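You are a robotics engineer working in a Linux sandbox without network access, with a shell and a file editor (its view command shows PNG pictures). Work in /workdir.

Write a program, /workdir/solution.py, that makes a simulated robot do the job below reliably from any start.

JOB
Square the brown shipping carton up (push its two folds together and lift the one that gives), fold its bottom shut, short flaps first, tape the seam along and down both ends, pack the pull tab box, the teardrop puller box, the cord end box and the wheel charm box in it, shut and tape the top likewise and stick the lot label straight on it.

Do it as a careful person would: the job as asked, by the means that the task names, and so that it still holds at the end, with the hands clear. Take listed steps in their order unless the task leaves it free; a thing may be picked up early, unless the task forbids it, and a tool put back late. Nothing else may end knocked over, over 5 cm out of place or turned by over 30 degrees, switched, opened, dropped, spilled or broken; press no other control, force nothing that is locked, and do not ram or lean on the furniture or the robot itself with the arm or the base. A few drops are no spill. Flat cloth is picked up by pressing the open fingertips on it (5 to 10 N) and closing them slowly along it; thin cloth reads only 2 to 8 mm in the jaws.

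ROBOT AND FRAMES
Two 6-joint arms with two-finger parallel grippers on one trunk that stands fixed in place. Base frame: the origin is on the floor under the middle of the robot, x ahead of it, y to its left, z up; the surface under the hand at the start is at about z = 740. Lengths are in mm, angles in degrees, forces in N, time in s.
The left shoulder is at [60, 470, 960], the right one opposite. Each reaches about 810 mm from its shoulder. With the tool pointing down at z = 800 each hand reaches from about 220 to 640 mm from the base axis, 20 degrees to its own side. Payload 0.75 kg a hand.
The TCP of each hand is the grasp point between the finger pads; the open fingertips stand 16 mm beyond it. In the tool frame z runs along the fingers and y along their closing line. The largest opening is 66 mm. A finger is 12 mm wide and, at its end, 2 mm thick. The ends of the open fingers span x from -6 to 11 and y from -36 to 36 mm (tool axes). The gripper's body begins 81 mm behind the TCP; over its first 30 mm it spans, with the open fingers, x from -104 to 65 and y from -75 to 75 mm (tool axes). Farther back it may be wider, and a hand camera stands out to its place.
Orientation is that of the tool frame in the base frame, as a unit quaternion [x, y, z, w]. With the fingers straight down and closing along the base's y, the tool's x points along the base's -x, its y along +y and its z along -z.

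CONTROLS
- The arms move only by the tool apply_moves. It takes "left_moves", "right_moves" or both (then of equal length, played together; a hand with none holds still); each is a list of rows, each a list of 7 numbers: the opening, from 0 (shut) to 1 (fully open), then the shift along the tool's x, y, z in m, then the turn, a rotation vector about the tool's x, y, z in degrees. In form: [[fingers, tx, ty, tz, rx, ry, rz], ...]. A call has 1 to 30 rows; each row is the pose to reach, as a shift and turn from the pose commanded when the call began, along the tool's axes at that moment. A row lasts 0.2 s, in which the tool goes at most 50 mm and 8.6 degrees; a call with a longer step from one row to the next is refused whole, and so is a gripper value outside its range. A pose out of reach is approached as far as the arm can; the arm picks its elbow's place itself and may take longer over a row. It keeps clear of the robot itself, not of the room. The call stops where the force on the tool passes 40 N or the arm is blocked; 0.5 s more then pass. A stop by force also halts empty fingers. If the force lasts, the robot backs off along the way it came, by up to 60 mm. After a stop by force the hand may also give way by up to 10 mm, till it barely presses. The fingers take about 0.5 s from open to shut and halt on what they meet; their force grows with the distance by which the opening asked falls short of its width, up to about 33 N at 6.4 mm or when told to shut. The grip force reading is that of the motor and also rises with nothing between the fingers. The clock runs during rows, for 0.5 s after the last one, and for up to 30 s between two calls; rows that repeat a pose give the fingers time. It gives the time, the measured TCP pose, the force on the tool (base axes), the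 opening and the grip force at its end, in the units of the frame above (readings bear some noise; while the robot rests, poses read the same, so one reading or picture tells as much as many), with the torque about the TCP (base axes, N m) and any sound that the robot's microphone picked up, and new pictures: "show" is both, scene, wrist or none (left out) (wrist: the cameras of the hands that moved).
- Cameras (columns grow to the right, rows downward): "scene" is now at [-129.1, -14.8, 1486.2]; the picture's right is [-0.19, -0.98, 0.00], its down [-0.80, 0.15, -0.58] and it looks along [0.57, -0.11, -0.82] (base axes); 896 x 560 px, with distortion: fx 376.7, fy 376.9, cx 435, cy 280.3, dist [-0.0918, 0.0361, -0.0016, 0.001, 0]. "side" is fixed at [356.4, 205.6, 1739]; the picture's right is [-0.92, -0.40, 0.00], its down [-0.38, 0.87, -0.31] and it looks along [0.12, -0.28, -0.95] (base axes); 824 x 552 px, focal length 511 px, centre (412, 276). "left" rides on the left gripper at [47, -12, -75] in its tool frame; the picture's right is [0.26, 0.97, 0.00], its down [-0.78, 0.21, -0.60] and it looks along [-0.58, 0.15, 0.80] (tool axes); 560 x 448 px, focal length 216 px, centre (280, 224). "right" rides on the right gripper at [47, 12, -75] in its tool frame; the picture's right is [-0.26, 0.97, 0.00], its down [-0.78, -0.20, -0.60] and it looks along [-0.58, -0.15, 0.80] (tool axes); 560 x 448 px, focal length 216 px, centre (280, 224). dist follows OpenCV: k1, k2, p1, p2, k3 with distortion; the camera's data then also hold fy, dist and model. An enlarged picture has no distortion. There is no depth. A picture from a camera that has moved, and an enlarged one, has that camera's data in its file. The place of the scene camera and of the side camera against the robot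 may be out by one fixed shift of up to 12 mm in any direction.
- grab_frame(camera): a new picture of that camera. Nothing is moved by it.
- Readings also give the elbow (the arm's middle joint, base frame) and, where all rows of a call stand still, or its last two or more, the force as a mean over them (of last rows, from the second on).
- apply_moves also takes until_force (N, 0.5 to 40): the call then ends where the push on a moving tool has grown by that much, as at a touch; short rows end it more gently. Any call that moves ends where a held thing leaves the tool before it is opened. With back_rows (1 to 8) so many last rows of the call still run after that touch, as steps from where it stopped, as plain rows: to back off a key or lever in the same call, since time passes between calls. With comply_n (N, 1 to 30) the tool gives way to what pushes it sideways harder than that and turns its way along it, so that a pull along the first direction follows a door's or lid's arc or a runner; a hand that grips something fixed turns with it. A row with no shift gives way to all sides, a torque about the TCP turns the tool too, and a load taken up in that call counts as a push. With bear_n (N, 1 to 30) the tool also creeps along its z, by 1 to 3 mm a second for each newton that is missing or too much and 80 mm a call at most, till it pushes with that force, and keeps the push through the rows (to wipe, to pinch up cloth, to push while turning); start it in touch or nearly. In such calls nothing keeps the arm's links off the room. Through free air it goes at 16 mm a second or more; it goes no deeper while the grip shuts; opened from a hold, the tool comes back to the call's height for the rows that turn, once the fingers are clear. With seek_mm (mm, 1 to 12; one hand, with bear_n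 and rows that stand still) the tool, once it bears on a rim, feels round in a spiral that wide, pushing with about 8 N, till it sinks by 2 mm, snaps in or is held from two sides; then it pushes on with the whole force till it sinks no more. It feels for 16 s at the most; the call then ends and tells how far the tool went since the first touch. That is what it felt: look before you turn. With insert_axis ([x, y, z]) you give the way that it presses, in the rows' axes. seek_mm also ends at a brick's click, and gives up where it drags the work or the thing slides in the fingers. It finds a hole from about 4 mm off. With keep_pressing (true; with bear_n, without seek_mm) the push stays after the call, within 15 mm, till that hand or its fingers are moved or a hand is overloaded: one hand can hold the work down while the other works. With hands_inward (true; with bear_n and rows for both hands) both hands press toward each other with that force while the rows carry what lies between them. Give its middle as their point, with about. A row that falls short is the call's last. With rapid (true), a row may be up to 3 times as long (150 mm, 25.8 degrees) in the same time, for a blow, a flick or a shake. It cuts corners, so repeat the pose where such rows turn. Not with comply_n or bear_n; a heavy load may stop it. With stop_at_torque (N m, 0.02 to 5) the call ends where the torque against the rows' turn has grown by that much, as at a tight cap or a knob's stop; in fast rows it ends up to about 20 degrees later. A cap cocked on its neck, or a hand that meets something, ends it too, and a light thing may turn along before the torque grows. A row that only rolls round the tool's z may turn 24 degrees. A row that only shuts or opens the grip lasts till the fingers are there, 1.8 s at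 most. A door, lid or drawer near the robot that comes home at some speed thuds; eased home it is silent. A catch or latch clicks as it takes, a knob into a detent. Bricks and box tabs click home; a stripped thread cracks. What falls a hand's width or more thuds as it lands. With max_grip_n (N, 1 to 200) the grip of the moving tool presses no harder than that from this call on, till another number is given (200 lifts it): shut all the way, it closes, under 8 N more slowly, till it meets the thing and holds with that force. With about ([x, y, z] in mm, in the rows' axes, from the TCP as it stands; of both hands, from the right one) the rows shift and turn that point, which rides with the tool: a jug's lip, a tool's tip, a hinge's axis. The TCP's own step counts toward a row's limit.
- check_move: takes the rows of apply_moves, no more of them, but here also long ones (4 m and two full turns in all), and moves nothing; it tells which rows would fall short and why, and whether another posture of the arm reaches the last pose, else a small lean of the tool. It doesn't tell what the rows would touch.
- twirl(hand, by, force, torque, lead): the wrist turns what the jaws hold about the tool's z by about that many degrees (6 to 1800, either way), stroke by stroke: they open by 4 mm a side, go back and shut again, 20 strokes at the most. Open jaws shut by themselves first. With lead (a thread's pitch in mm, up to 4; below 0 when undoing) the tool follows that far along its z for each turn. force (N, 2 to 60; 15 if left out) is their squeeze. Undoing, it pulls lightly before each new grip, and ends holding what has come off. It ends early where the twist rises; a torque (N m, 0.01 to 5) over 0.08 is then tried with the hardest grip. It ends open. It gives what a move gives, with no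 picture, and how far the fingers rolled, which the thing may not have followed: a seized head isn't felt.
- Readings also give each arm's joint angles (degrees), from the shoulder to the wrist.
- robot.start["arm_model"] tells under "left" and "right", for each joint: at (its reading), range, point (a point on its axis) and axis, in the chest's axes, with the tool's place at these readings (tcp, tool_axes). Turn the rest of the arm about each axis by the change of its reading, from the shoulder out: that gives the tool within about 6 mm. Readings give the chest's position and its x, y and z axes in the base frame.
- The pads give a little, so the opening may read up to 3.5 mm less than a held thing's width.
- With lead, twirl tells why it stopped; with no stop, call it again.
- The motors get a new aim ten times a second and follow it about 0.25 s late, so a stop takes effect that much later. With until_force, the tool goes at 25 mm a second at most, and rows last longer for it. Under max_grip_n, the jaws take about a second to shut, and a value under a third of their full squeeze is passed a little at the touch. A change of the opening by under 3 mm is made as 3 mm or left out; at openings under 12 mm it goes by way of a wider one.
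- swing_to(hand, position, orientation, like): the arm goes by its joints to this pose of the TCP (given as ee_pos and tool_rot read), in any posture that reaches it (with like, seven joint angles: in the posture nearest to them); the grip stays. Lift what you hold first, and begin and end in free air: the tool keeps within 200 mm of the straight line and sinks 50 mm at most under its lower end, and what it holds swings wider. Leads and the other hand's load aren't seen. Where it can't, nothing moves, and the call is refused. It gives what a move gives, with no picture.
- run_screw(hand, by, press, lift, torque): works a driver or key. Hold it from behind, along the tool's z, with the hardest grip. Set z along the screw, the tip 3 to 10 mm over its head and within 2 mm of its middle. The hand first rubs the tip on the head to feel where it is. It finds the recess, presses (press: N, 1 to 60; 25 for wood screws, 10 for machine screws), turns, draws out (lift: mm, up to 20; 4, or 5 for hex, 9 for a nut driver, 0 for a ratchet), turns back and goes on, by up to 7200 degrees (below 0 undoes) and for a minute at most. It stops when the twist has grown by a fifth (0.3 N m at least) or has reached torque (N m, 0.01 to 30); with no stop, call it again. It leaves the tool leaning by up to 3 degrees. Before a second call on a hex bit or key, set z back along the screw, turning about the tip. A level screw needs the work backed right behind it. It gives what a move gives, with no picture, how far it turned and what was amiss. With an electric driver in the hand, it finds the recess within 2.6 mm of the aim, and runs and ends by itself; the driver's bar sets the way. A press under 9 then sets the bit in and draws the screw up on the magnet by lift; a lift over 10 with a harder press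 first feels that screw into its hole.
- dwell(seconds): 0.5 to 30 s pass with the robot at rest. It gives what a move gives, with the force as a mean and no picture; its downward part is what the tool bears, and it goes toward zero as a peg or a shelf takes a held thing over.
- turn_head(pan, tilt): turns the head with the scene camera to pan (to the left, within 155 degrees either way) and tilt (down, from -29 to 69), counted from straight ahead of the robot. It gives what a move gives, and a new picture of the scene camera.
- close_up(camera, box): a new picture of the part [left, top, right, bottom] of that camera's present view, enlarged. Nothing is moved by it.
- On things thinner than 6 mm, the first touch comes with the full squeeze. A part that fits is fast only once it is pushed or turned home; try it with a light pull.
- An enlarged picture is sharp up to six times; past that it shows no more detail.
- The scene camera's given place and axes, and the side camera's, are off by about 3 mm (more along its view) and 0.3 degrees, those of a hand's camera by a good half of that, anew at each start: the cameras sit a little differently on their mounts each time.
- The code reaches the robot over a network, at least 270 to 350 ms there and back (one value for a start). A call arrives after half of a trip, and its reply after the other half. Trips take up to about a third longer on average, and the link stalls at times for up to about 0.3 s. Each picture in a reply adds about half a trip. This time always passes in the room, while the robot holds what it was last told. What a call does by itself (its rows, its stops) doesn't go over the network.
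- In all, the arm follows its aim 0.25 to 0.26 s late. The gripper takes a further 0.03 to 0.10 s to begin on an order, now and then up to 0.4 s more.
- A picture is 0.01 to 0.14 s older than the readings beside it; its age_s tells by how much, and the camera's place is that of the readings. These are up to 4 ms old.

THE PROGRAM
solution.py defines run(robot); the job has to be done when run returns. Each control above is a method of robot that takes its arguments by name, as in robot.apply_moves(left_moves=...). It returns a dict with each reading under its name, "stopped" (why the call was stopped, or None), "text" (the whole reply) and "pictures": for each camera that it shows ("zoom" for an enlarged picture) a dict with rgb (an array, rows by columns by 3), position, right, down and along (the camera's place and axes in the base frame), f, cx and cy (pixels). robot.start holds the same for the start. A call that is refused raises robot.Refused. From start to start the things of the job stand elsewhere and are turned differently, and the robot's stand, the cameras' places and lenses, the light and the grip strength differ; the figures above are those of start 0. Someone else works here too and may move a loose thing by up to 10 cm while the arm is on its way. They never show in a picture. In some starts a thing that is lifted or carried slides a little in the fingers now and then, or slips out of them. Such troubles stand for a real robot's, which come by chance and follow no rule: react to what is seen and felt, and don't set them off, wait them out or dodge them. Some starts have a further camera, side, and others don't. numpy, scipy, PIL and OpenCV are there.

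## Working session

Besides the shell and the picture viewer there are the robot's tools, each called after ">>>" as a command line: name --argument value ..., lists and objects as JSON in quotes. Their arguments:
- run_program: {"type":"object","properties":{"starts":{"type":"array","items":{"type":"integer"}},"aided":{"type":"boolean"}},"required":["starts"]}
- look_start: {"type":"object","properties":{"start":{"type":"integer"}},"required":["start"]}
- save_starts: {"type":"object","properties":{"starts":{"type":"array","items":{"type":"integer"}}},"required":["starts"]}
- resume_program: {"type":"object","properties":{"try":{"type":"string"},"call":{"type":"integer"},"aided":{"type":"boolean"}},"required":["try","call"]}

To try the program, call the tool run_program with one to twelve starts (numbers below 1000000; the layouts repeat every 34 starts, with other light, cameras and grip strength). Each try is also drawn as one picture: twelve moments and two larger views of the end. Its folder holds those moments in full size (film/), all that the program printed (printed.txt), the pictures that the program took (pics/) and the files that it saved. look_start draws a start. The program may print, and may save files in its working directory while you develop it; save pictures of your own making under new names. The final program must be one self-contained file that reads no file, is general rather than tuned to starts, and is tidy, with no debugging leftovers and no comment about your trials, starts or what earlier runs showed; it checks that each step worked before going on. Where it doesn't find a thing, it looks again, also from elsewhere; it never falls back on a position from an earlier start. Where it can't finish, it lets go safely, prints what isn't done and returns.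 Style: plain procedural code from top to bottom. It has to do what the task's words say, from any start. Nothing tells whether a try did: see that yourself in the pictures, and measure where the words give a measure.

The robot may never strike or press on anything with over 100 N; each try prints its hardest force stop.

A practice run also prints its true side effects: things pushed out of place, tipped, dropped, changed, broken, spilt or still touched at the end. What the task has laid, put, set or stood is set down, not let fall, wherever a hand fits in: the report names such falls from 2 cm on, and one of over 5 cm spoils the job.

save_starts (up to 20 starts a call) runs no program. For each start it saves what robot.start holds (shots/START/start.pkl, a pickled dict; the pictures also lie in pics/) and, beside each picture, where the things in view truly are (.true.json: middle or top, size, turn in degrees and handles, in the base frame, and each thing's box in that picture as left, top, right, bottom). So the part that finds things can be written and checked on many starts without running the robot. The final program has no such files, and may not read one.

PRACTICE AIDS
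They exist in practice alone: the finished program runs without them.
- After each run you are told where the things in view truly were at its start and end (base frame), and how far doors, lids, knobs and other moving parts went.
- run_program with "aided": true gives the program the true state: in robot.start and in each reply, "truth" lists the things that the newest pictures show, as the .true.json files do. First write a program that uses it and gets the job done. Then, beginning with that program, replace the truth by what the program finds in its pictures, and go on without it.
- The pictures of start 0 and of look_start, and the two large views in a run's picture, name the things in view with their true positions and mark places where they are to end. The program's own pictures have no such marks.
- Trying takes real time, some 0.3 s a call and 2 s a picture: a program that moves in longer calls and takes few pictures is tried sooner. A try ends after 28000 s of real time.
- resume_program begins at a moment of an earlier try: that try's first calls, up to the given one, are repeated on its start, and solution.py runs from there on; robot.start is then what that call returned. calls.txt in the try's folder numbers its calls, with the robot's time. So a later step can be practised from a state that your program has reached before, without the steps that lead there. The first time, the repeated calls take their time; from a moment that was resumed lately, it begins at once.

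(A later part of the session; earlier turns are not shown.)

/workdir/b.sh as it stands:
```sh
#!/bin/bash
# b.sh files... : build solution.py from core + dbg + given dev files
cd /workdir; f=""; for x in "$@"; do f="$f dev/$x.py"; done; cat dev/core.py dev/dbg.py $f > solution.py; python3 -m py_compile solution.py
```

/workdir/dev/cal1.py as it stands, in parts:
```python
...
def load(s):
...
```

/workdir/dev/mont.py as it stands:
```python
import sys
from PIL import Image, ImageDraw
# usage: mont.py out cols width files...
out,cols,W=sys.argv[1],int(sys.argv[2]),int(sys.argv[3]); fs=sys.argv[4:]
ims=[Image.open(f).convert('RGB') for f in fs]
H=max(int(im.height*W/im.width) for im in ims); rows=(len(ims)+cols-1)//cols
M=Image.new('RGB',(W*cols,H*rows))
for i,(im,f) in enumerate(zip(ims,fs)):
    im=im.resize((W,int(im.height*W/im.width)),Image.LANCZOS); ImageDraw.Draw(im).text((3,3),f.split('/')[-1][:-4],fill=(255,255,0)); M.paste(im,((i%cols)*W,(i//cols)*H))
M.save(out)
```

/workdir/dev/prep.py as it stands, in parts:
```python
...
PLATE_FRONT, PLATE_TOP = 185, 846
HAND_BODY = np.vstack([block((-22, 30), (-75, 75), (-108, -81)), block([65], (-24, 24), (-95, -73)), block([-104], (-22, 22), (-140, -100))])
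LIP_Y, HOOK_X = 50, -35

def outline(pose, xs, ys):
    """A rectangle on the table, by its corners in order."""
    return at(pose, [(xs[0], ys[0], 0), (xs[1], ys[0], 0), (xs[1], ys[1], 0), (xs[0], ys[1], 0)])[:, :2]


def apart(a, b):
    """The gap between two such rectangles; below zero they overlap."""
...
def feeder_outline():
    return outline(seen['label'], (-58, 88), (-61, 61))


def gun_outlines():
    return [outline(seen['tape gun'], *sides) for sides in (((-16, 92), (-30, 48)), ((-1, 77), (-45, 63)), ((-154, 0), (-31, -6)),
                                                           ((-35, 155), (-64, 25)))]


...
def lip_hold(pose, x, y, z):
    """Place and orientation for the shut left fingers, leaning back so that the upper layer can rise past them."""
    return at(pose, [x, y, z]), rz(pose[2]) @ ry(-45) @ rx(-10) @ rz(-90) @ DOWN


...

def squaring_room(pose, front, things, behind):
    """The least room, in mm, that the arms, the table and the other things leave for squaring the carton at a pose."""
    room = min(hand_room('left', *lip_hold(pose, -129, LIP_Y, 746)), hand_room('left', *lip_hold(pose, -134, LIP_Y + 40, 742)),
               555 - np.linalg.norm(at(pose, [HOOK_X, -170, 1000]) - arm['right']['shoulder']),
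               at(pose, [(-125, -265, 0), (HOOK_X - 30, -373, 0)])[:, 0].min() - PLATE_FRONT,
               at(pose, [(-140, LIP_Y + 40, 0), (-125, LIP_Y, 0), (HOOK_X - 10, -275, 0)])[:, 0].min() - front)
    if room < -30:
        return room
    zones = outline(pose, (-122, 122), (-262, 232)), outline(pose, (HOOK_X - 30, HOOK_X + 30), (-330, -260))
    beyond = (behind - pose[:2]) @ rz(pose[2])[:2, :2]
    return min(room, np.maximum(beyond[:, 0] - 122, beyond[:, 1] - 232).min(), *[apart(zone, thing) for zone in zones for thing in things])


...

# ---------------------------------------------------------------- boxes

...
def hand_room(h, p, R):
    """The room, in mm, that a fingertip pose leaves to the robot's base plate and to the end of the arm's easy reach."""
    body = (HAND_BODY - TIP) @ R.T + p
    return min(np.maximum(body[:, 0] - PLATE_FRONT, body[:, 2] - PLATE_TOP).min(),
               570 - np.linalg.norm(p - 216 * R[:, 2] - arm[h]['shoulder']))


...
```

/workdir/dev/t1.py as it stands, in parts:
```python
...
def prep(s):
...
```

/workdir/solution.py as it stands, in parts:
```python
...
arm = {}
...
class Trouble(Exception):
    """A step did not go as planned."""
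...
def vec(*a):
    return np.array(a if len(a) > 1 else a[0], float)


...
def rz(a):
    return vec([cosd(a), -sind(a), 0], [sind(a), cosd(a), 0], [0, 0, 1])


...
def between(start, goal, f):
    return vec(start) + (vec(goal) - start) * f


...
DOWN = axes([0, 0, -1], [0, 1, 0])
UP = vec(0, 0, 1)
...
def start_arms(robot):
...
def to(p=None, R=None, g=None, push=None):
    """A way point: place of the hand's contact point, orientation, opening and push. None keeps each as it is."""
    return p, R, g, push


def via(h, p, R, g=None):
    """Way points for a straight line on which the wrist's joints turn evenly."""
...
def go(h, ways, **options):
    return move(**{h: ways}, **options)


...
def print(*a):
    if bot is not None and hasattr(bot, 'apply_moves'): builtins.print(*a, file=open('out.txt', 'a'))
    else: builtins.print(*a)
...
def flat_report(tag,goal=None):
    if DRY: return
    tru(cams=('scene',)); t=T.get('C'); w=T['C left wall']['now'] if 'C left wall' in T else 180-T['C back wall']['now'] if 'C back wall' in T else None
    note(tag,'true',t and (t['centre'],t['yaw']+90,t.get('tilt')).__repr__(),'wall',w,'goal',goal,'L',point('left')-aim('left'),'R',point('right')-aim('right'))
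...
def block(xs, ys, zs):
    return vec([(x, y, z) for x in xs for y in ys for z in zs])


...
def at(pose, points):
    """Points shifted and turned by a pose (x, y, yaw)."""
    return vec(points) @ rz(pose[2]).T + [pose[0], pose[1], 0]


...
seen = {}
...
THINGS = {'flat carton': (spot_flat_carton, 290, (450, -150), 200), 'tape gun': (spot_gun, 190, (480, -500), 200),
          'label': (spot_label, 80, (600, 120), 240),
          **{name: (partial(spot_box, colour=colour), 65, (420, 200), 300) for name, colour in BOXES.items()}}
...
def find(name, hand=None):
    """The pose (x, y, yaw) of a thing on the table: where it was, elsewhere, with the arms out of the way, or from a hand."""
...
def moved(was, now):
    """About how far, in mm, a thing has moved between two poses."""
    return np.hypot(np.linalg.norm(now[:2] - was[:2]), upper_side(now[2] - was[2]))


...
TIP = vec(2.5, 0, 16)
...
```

View /workdir/v/a.png

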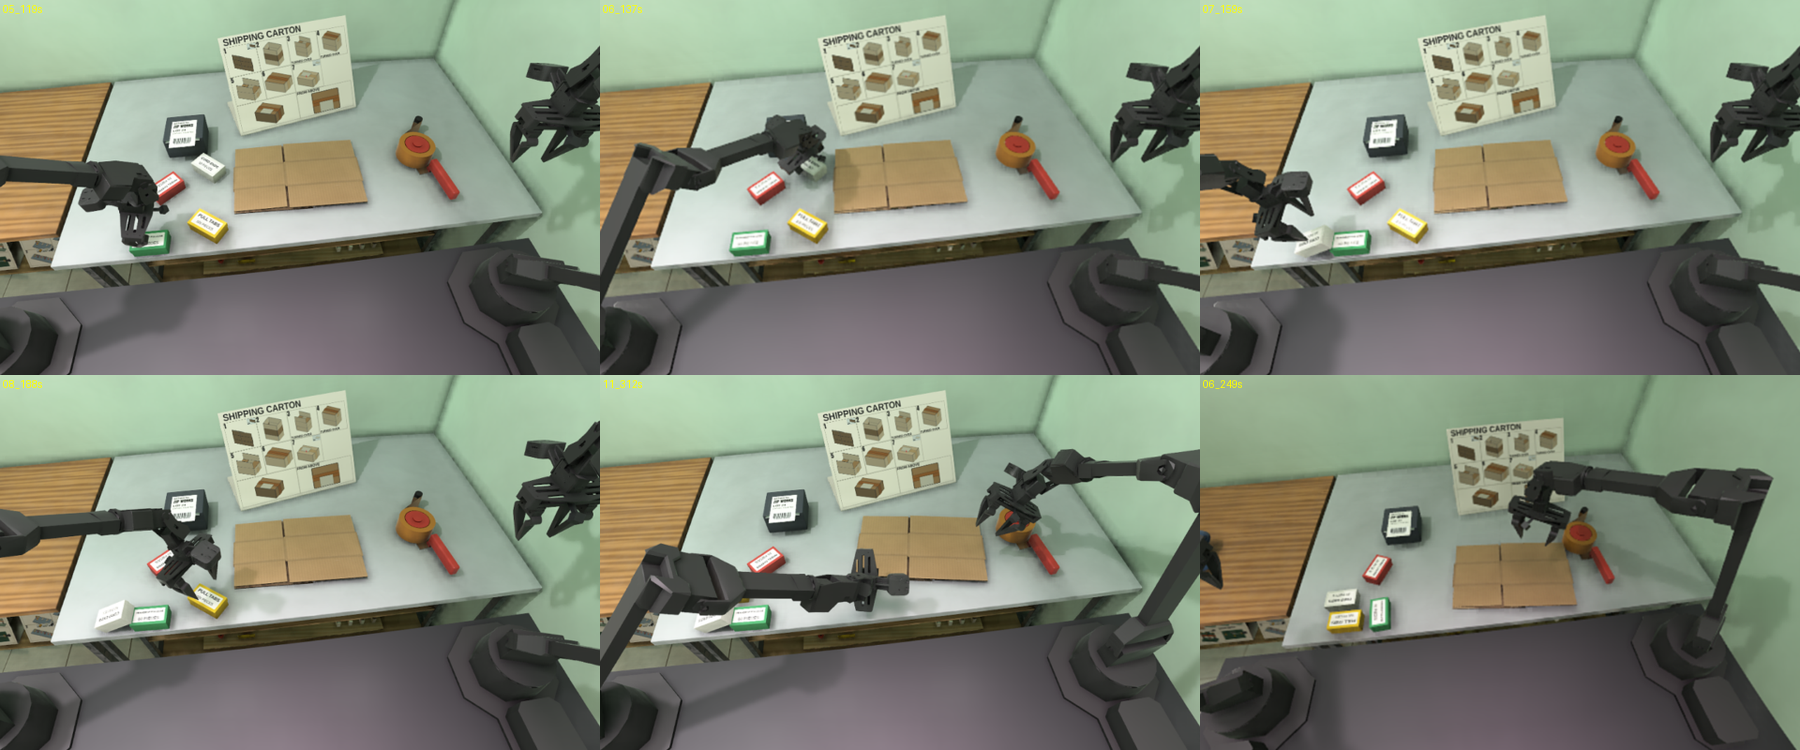

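```bash
cd /workdir
cat dev/e29.py dev/e31.py dev/e32.py dev/e33.py dev/e30.py
```

```text
SP={'p':(vec(360,410),90),'t':(vec(342,263),54),'c':(vec(470,410),90),'w':(vec(495,263),129)}
MARKS=('packed','shifted','shorts','shut','taped')
BOXES=['pull tab box','teardrop puller box','cord end box','wheel charm box']
def box_true(n):
    if DRY: return SP[n[0]]
    t=tru()[n]; return vec(t['centre'][:2]),t['yaw']
def boxes_now(): 
    if DRY: return
    tru(); K=np.column_stack([carton['s'],carton['c'],UP])
    print('   ',*[f"{n[0]} {K.T@(vec(T[n]['centre'])-carton['centre'])} y{T[n]['yaw']} t{T[n].get('tilt')}" for n in BOXES if n in T])
def run(robot):
    resume(robot); expect([375,50,788],[0,1,0],UP)
    go('right',via('right',vec(330,-380,1000),DOWN))
    s,c=see()
    for n,(at,floor,tilt) in zip(BOXES,((70,748,22),(0,744,0),(70,782,22),(0,778,0))):
        take_box(*box_true(n)); put_box(on(at,15,0),c,floor,955,tilt); check(n[:6]); boxes_now()
    check('packed'); snap('side','d1',on(0,0,830),400)
    see(); goal=vec(378,-88,0),21; shift_carton(goal); boxes_now()
    expect([378,-88,788],[-.358,.934,0],UP); see()
    fold_short_flaps(830,goal); boxes_now()
    fold_long_flaps(834)
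    take_gun(vec(512,-495,769),7)
    see()
    tape_seam(836)
    put_gun_back(vec(507,-491,769),7)
    snap('side','d0',on(0,0,836),400); others(); mark('back')
MARKS=('gun','half')
def tr(tag=''):
    if DRY: return
    K=np.column_stack([carton['s'],carton['c'],UP]); tru(cams=('side',))
    if 'red tape gun' not in T: tru()
    g=T['red tape gun']; c=vec(g['centre']); d=unit(vec(g['handles'][0])-c); u=unit(UP-d*(UP@d)); v=np.cross(d,u); al=np.clip(cosd(g['tilt'])/u[2],-1,1)
    z=max((al*u+s*np.sqrt(1-al*al)*v for s in(1,-1)),key=lambda z:-z@arm['right']['facing'][:,2]); x=rot(-np.degrees(np.arctan2(-17.5,-93.7))*z)@d; G=np.column_stack([x,np.cross(z,x),z])
    print(f"{tag:6s} aim {K.T@(aim('right')-carton['centre'])} err {K.T@(point('right')-aim('right'))} roller {K.T@(c+G@ROLLER-carton['centre'])} a {np.degrees(np.arctan2(-G[2,0],-G[:,0]@K[:,0])):.0f} axis {np.round(K.T@z,2).tolist()}")
def run(robot):
    resume(robot); expect([378,-88,788],[-.358,.934,0],UP); top=836
    s,c=see(); take_gun(vec(512,-495,769),7); s,c=see(); a=arm['right']
    go('right', via('right', on(-172, 0, top + 190), gun_leaning(68)))
    a['contact'] = ROLLER_IN_HAND
    go('right', [to(on(-152, 0, top - 25), gun_leaning(90)), to(on(-140, 0, top - 56))], step=20)
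    settle('right'); check('gun')
    go('right', [to(on(-126, 0, top - 50)), to(on(-126, 0, top - 40),push=5 * s)], step=5); tr('touch')
    go('right', [to(on(-126, 0, top - 6))], step=5); tr('wall')
    go('right', [to(on(-126, 0, top + 16)), to(on(-108, 0, top + 20), push=[0, 0, 0]), to(on(-90, 0, top + 18))], step=5); tr('over')
    go('right', [to(on(-88, 0, top + 12)), to(on(-84, 0, top + 12),push=-6 * UP), to()], step=5); tr('edge')
    go('right', to(on(0, 0, top + 12), gun_leaning(90)), step=10)
    away = unit(.62 * s + .78 * c)
    go('left', [to(push=[0, 0, 0]), to(on(85, 15, top + 30)), to(on(66, 58, top + 30), leaning(-away, 50, np.cross(away, UP)), .45),
                to(on(62, 55, top + 4)), to(push=-14 * UP)], step=15)
    check('half')
    for x,l in ((30,75),(60,60),(75,52),(90,46),(105,42),(114,41)):
        go('right',to(on(x,0,top+12),gun_leaning(l),push=-6*UP),step=8,turn=4); tr()
    snap('side','d1',on(80,0,836),300); snap('right','d2',on(80,0,836),200)
    for t in (20,40,60,80,90):
        n=s*sind(t)+UP*cosd(t); go('right',[to(on(114,0,top)+12*n+(2*s if t<90 else 0),gun_leaning(40),push=-4*n)],step=4); tr(f't{t}')
    for z in (8,16,30,48): go('right',[to(on(126,0,top-z))],step=5); tr()
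    snap('side','d3',on(80,0,836),300); snap('right','d4',on(80,0,836),200)
    for lean in (45,50,55,60):
        go('right', [to(R=gun_leaning(lean)), to()], turn=3); tr('cut')
        if 'snap' in latest['text']: break
    go('right', [to(push=[0, 0, 0]), to(on(150, 0, top - 35), gun_leaning(65)), to(on(150, -10, top + 50), gun_leaning(75))], step=15)
    go('left', [to(push=[0, 0, 0]), to(aim('left') + 40 * UP + 30 * away), to(on(200, 150, top + 100))])
    go('right', [to(on(0, -20, top + 60), gun_leaning(90)), to(on(-130, -20, top + 60))])
    snap('side','d0',on(0,0,836),400)
MARKS=()
def lab():
    if DRY: return
    tru(); 
    for n,t in T.items():
        if 'label' in n: print('   ',n,{k:v for k,v in t.items() if k not in('name','box')})
def run(robot):
    resume(robot); expect([377,-81,788],[-.358,.934,0],UP); top=836
    s,c=see(); lab()
    go('right',via('right',vec(330,-380,1000),DOWN))
    tip=vec(597,215,815); d=vec(1,0,0); a=arm['left']; a['contact']=PAD
    snap('scene','d0',vec(650,215,800),220); snap('scene','d1',vec(730,-60,850),420)
    for sg in (1,-1):
        R=axes(d*cosd(24)-UP*sind(24),sg*UP); print(sg,posture('left',tip,R))
    R=axes(d*cosd(24)-UP*sind(24),UP)
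    go('left',via('left',tip-70*d+90*UP,R,.6)+[to(tip-35*d+10*UP)]); settle('left'); rep('left',J=1)
    snap('left','d2'); snap('left','d3',tip+20*d,160)
    mark('before')
    go('left',[to(tip+12*d)],step=8); settle('left'); rep('left'); snap('left','d4',tip+20*d,120)
    go('left',SHUT_JAWS); rep('left'); lab(); snap('left','d5',tip+20*d,160)
    a['holds']='label'
    p=aim('left')
    for k,(b,u) in enumerate(((0,10),(15,25),(30,50),(50,90))):
        go('left',[to(p-b*d+u*UP),to()],step=6); rep('left'); lab(); snap('left',f'e{k}',point('left')+40*d,220)
    snap('scene','e4',point('left')+30*d,250); snap('side','e5',point('left')+30*d,250)
    mark('held')
MARKS=()
def lab():
    if DRY: return
    tru(); K=np.column_stack([carton['s'],carton['c'],UP]); t=T.get('lot label')
    if t: print('    label',K.T@(vec(t['centre'])-carton['centre']),'yaw',t['yaw']-carton['yaw'],t['tilt'],t['foot_top_z'],t['size'])
def run(robot):
    resume(robot); expect([377,-81,788],[-.358,.934,0],UP); top=836
    s,c=see(); a=arm['left']
    snap('scene','d0',vec(740,-150,850),480); snap('scene','d1',vec(735,-200,790),200)
    def hold(l): return axes(-s*cosd(l)-UP*sind(l),UP)
    C=-25
    go('left',to(aim('left')+30*UP))
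    go('left',via('left',on(45,C,top+95),hold(24))); settle('left'); rep('left',J=1); lab()
    snap('left','d2',point('left')-40*s,220); snap('scene','d3',on(0,0,top+30),300)
    mark('above')
    for k,(x,z) in enumerate(((38,72),(40,60),(44,45),(48,30),(51,18),(53,9))):
        go('left',[to(on(x,C,top+z)),to()],step=5); rep('left'); lab()
        if k%2: snap('scene',f'e{k}',on(20,C,top+10),200)
    mark('laid')
    arm['right']['contact']=TIP
    R=leaning(s,35,-c)
    go('right',via('right',on(-45,C,top+60),R,.6)+[to(on(-42,C,top+15))]); settle('right')
    go('right',[to(on(-42,C,top+1)),to(push=-5*UP),to()],step=5); rep('right'); lab()
    go('right',[to(on(0,C,top+1)),to()],step=5); rep('right'); lab(); snap('scene','f0',on(20,C,top+10),200)
    a['holds']=None
    go('left',[to(aim('left')+6*UP,g=.2),to(),to()],step=4); lab(); snap('scene','f1',on(20,C,top+10),200)
    go('left',[to(aim('left')+15*s),to()],step=4); lab(); snap('scene','f2',on(20,C,top+10),200)
    go('left',[to(aim('left')+30*s+5*UP),to()],step=4); lab(); snap('scene','f3',on(20,C,top+10),200)
    go('left',to(on(200,50,top+100)))
    go('right',[to(on(54,C,top+1)),to()],step=5); rep('right'); lab()
    go('right',[to(push=[0,0,0]),to(on(40,C,top+40)),to(on(-150,-30,top+120))]); lab()
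    snap('scene','f4',on(0,0,top),300); snap('side','f5',on(0,0,top),300)
SP={'p':(vec(360,410),90),'t':(vec(342,263),54),'c':(vec(470,410),90),'w':(vec(495,263),129)}
MARKS=('shorts','shut','taped')
BOXES=['pull tab box','teardrop puller box','cord end box','wheel charm box']
def box_true(n):
    if DRY: return SP[n[0]]
    t=tru()[n]; return vec(t['centre'][:2]),t['yaw']
def boxes_now(): 
    if DRY: return
    tru(); K=np.column_stack([carton['s'],carton['c'],UP])
    print('   ',*[f"{n[0]} {K.T@(vec(T[n]['centre'])-carton['centre'])} y{T[n]['yaw']} t{T[n].get('tilt')}" for n in BOXES if n in T])
def run(robot):
    resume(robot); goal=vec(378,-88,0),21
    expect([378,-88,788],[-.358,.934,0],UP); see()
    fold_short_flaps(830,goal); boxes_now()
    fold_long_flaps(834)
    take_gun(vec(512,-495,769),7)
    see()
    tape_seam(836)
    put_gun_back(vec(507,-491,769),7)
    snap('side','d0',on(0,0,836),400); others(); mark('back')
```

```bash
cd /workdir && ls runs/062*/*.png | head -20; python3 dev/mont.py v/a.png 2 800 runs/062*/d0.png runs/062*/f5.png
```

```text
runs/062_start29/d0.png
runs/062_start29/d1.png
runs/062_start29/d2.png
runs/062_start29/d3.png
runs/062_start29/e1.png
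runs/062_start29/e3.png
runs/062_start29/e5.png
runs/062_start29/f0.png
runs/062_start29/f1.png
runs/062_start29/f2.png
runs/062_start29/f3.png
runs/062_start29/f4.png
runs/062_start29/f5.png
runs/062_start29/film.png
```

View /workdir/v/a.png

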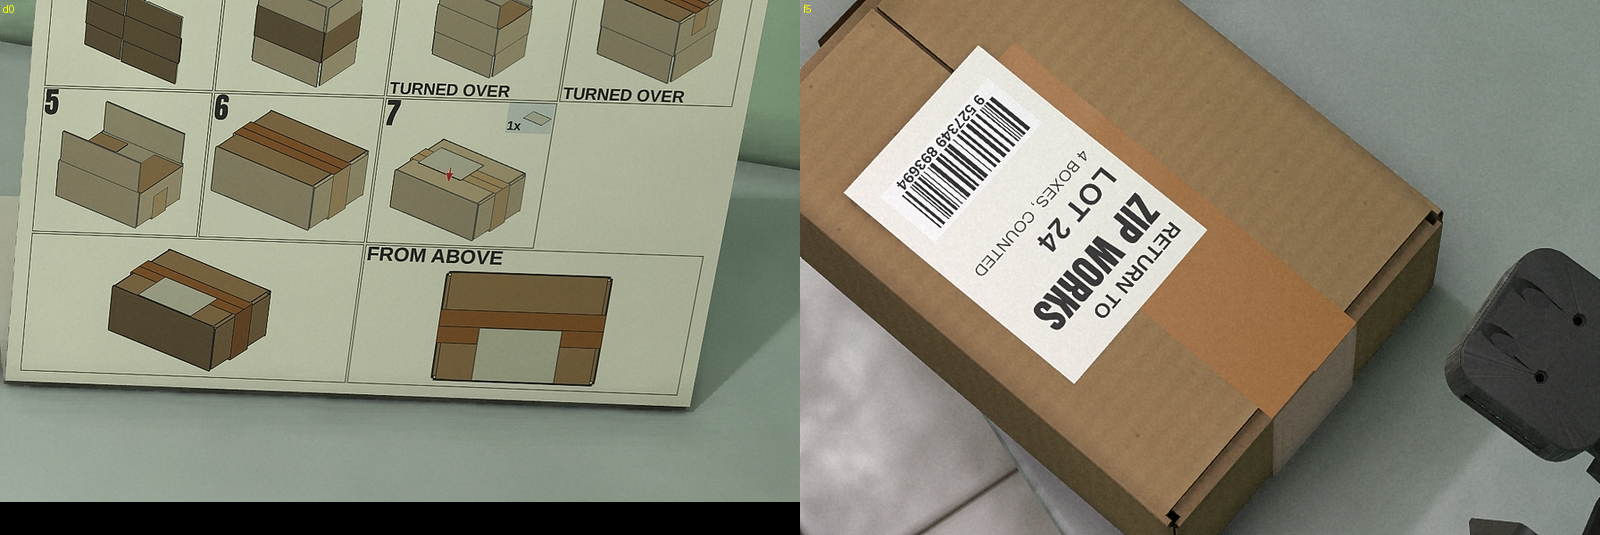

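```bash
cd /workdir && python3 - <<'P'
s=open('dev/prep.py').read()
a=s.index('def squaring_room'); b=s.index('# ---------------------------------------------------------------- boxes')
s=s[:a]+'''def room_round(pose, ys, things, behind):
    """The gap between the carton, reaching that far to its right and left, and the other things."""
    beyond = (behind - pose[:2]) @ rz(pose[2])[:2, :2]
    return min(np.maximum(beyond[:, 0] - 122, beyond[:, 1] - ys[1] - 30).min(),
               *[apart(outline(pose, (-122, 122), ys), thing) for thing in things])


def lip_room(pose, y):
    return min(hand_room('left', *lip_hold(pose, -129, y, 746)), hand_room('left', *lip_hold(pose, -112, y, 744)))


def squaring_room(pose, front, things, behind):
    """The least room, in mm, that the arms, the table and the other things leave for squaring the carton at a pose."""
    return min(max(lip_room(pose, y) - y / 5 for y in LIP_PLACES), room_round(pose, (-262, 198), things, behind),
               555 - np.linalg.norm(at(pose, [HOOK_X, -170, 1000]) - arm['right']['shoulder']),
               at(pose, [(-125, -265, 0), (HOOK_X - 30, -373, 0)])[:, 0].min() - PLATE_FRONT,
               at(pose, [(-140, 50, 0), (-125, 0, 0), (HOOK_X - 10, -275, 0)])[:, 0].min() - front,
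               *[apart(outline(pose, (HOOK_X - 30, HOOK_X + 30), (-330, -260)), thing) for thing in things])


def squaring_pose(front, things, behind):
    """A pose with room for squaring, near to where the flat carton lies."""
    def merit(pose):
        return min(squaring_room(pose, front, things, behind), 15) - np.linalg.norm((pose - seen['flat carton']) * [1, 1, 3]) / 30

    best = max([seen['flat carton'], *block(range(400, 540, 20), range(-280, 0, 20), range(-36, 10, 9))], key=merit)
    for step in (10, 5):
        best = max(best + block(*[(-step, 0, step)] * 3) * [1, 1, .45], key=merit)
    return best


def drag_flat_carton(goal, things, behind):
    """Slides the flat carton to the goal under the right fingertips, round whatever is in the way."""
    def press(pose, z, push=0):
        return to(at(pose, [0, -120, z]), rz(pose[2]) @ DOWN, 1, -push * UP)

    def path(detour):
        middle = (pose + goal) / 2 + detour * [1, 1, (goal - pose)[2] / 100]
        return [between(a, b, f) for a, b in ((pose, middle), (middle, goal)) for f in (1 / 3, 2 / 3, 1)]

    arm['right']['contact'] = TIP
    for _ in range(4):
        pose = find('flat carton')
        if moved(pose, goal) < 6:
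            return
        way = path(max(block(*[range(-60, 61, 30)] * 3), key=lambda detour: sum(
            min(room_round(p, (-260, 110), things, behind), 6) for p in path(detour)) - np.linalg.norm(detour) / 20))
        go('right', via('right', *press(pose, 860)[:3]))
        if moved(pose, find('flat carton')) > 6:
            continue
        go('right', press(pose, 765), step=25)
        go('right', [press(pose, 749), press(pose, 749, 5), to()], step=5)
        go('right', [press(p, 749, 5) for p in way] + [to(), to()], step=8, turn=2.5)
        go('right', [press(goal, 753), press(goal, 765), press(goal, 900)], step=25)
        seen['flat carton'] = goal
        flat_report('dragged', goal)
    if moved(find('flat carton'), goal) > 15:
        raise Trouble('the flat carton could not be slid to a free place')


'''+s[b:]
s=s.replace("LIP_Y, HOOK_X = 50, -35","LIP_PLACES, HOOK_X = (0, 25, 50), -35")
open('dev/prep.py','w').write(s)
P
cat > dev/t8.py <<'P'
import sys,pickle,numpy as np
G={'__name__':'sol'}; exec(compile(open('/workdir/solution.py').read(),'solution.py','exec'),G); globals().update({k:v for k,v in G.items() if k not in('print','__name__')})
class S: start=pickle.load(open('/workdir/shots/29/start.pkl','rb'))
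start_arms(S); L=pickle.load(open('/workdir/dev/layouts.pkl','rb'))
G['print']=lambda *a:None
for n in range(34):
    seen.clear(); seen.update({k:v.copy() for k,v in L[n].items() if k in THINGS})
    b=vec([(seen["label"][0]+32,y) for y in np.arange(-450,-140,20)+seen["label"][1]]); th=gun_outlines()+[feeder_outline()]
    g=squaring_pose(L[n]['edges'][0],th,b); print(n,g.round(),round(squaring_room(g,L[n]['edges'][0],th,b)),[round(lip_room(g,y)) for y in LIP_PLACES],end=' | ')
P
./b.sh vision find steps prep m1 && time python3 dev/t8.py | tail -1
```

```text
0 [ 460. -155.  -29.] 16 [6, 17, 29] | 1 [480. -65.  11.] 15 [-5, 20, 16] | 2 [ 425. -130.  -29.] -2 [-9, 3, 6] | 3 [ 475. -105.   -2.] 16 [17, 20, 21] | 4 [ 460. -125.   -9.] 6 [6, 6, 8] | 5 [ 460. -145.   -2.] 0 [-18, 5, 6] | 6 [ 425. -225.  -22.] -8 [-13, -3, 4] | 7 [ 430. -150.  -25.] -2 [-7, 3, 6] | 8 [ 470. -190.  -14.] 10 [-19, 2, 20] | 9 [465. -45.  -7.] 6 [6, 9, 12] | 10 [ 505. -160.   -9.] 15 [-18, 4, 25] | 11 [ 465. -170.  -27.] 15 [7, 19, 30] | 12 [ 480. -140.  -18.] 16 [18, 25, 33] | 13 [ 475. -105.   -2.] 16 [17, 20, 21] | 14 [ 480. -150.   -7.] 17 [-10, 13, 27] | 15 [ 495. -130.    0.] 15 [-22, 2, 25] | 16 [ 480. -150.   -7.] 17 [-10, 13, 27] | 17 [ 475. -115.   -9.] 12 [15, 19, 23] | 18 [ 440. -220.  -27.] 4 [4, 6, 6] | 19 [ 445. -210.  -25.] 4 [4, 6, 7] | 20 [ 470. -190.  -14.] 8 [-19, 2, 20] | 21 [ 470. -190.  -16.] 11 [-11, 9, 21] | 22 [ 465. -140.  -25.] 15 [6, 16, 27] | 23 [ 455. -185.  -20.] 6 [6, 6, 11] | 24 [475. -85.  -9.] 15 [15, 19, 23] | 25 [ 470. -190.  -14.] 10 [-19, 2, 20] | 26 [ 480. -150.   -7.] 17 [-10, 13, 27] | 27 [ 470. -100.   -7.] 11 [11, 14, 17] | 28 [ 475. -160.  -20.] 15 [13, 22, 31] | 29 [505. -60.  -2.] 19 [49, 50, 51] | 30 [ 475. -125.   -7.] 16 [16, 19, 22] | 31 [ 455.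 -190.  -20.] 6 [6, 6, 11] | 32 [ 445. -200.  -22.] 4 [4, 6, 6] | 33 [ 490. -165.   -9.] 16 [-18, 4, 26] | 
real	0m26.244s
user	0m26.182s
sys	0m0.095s
```

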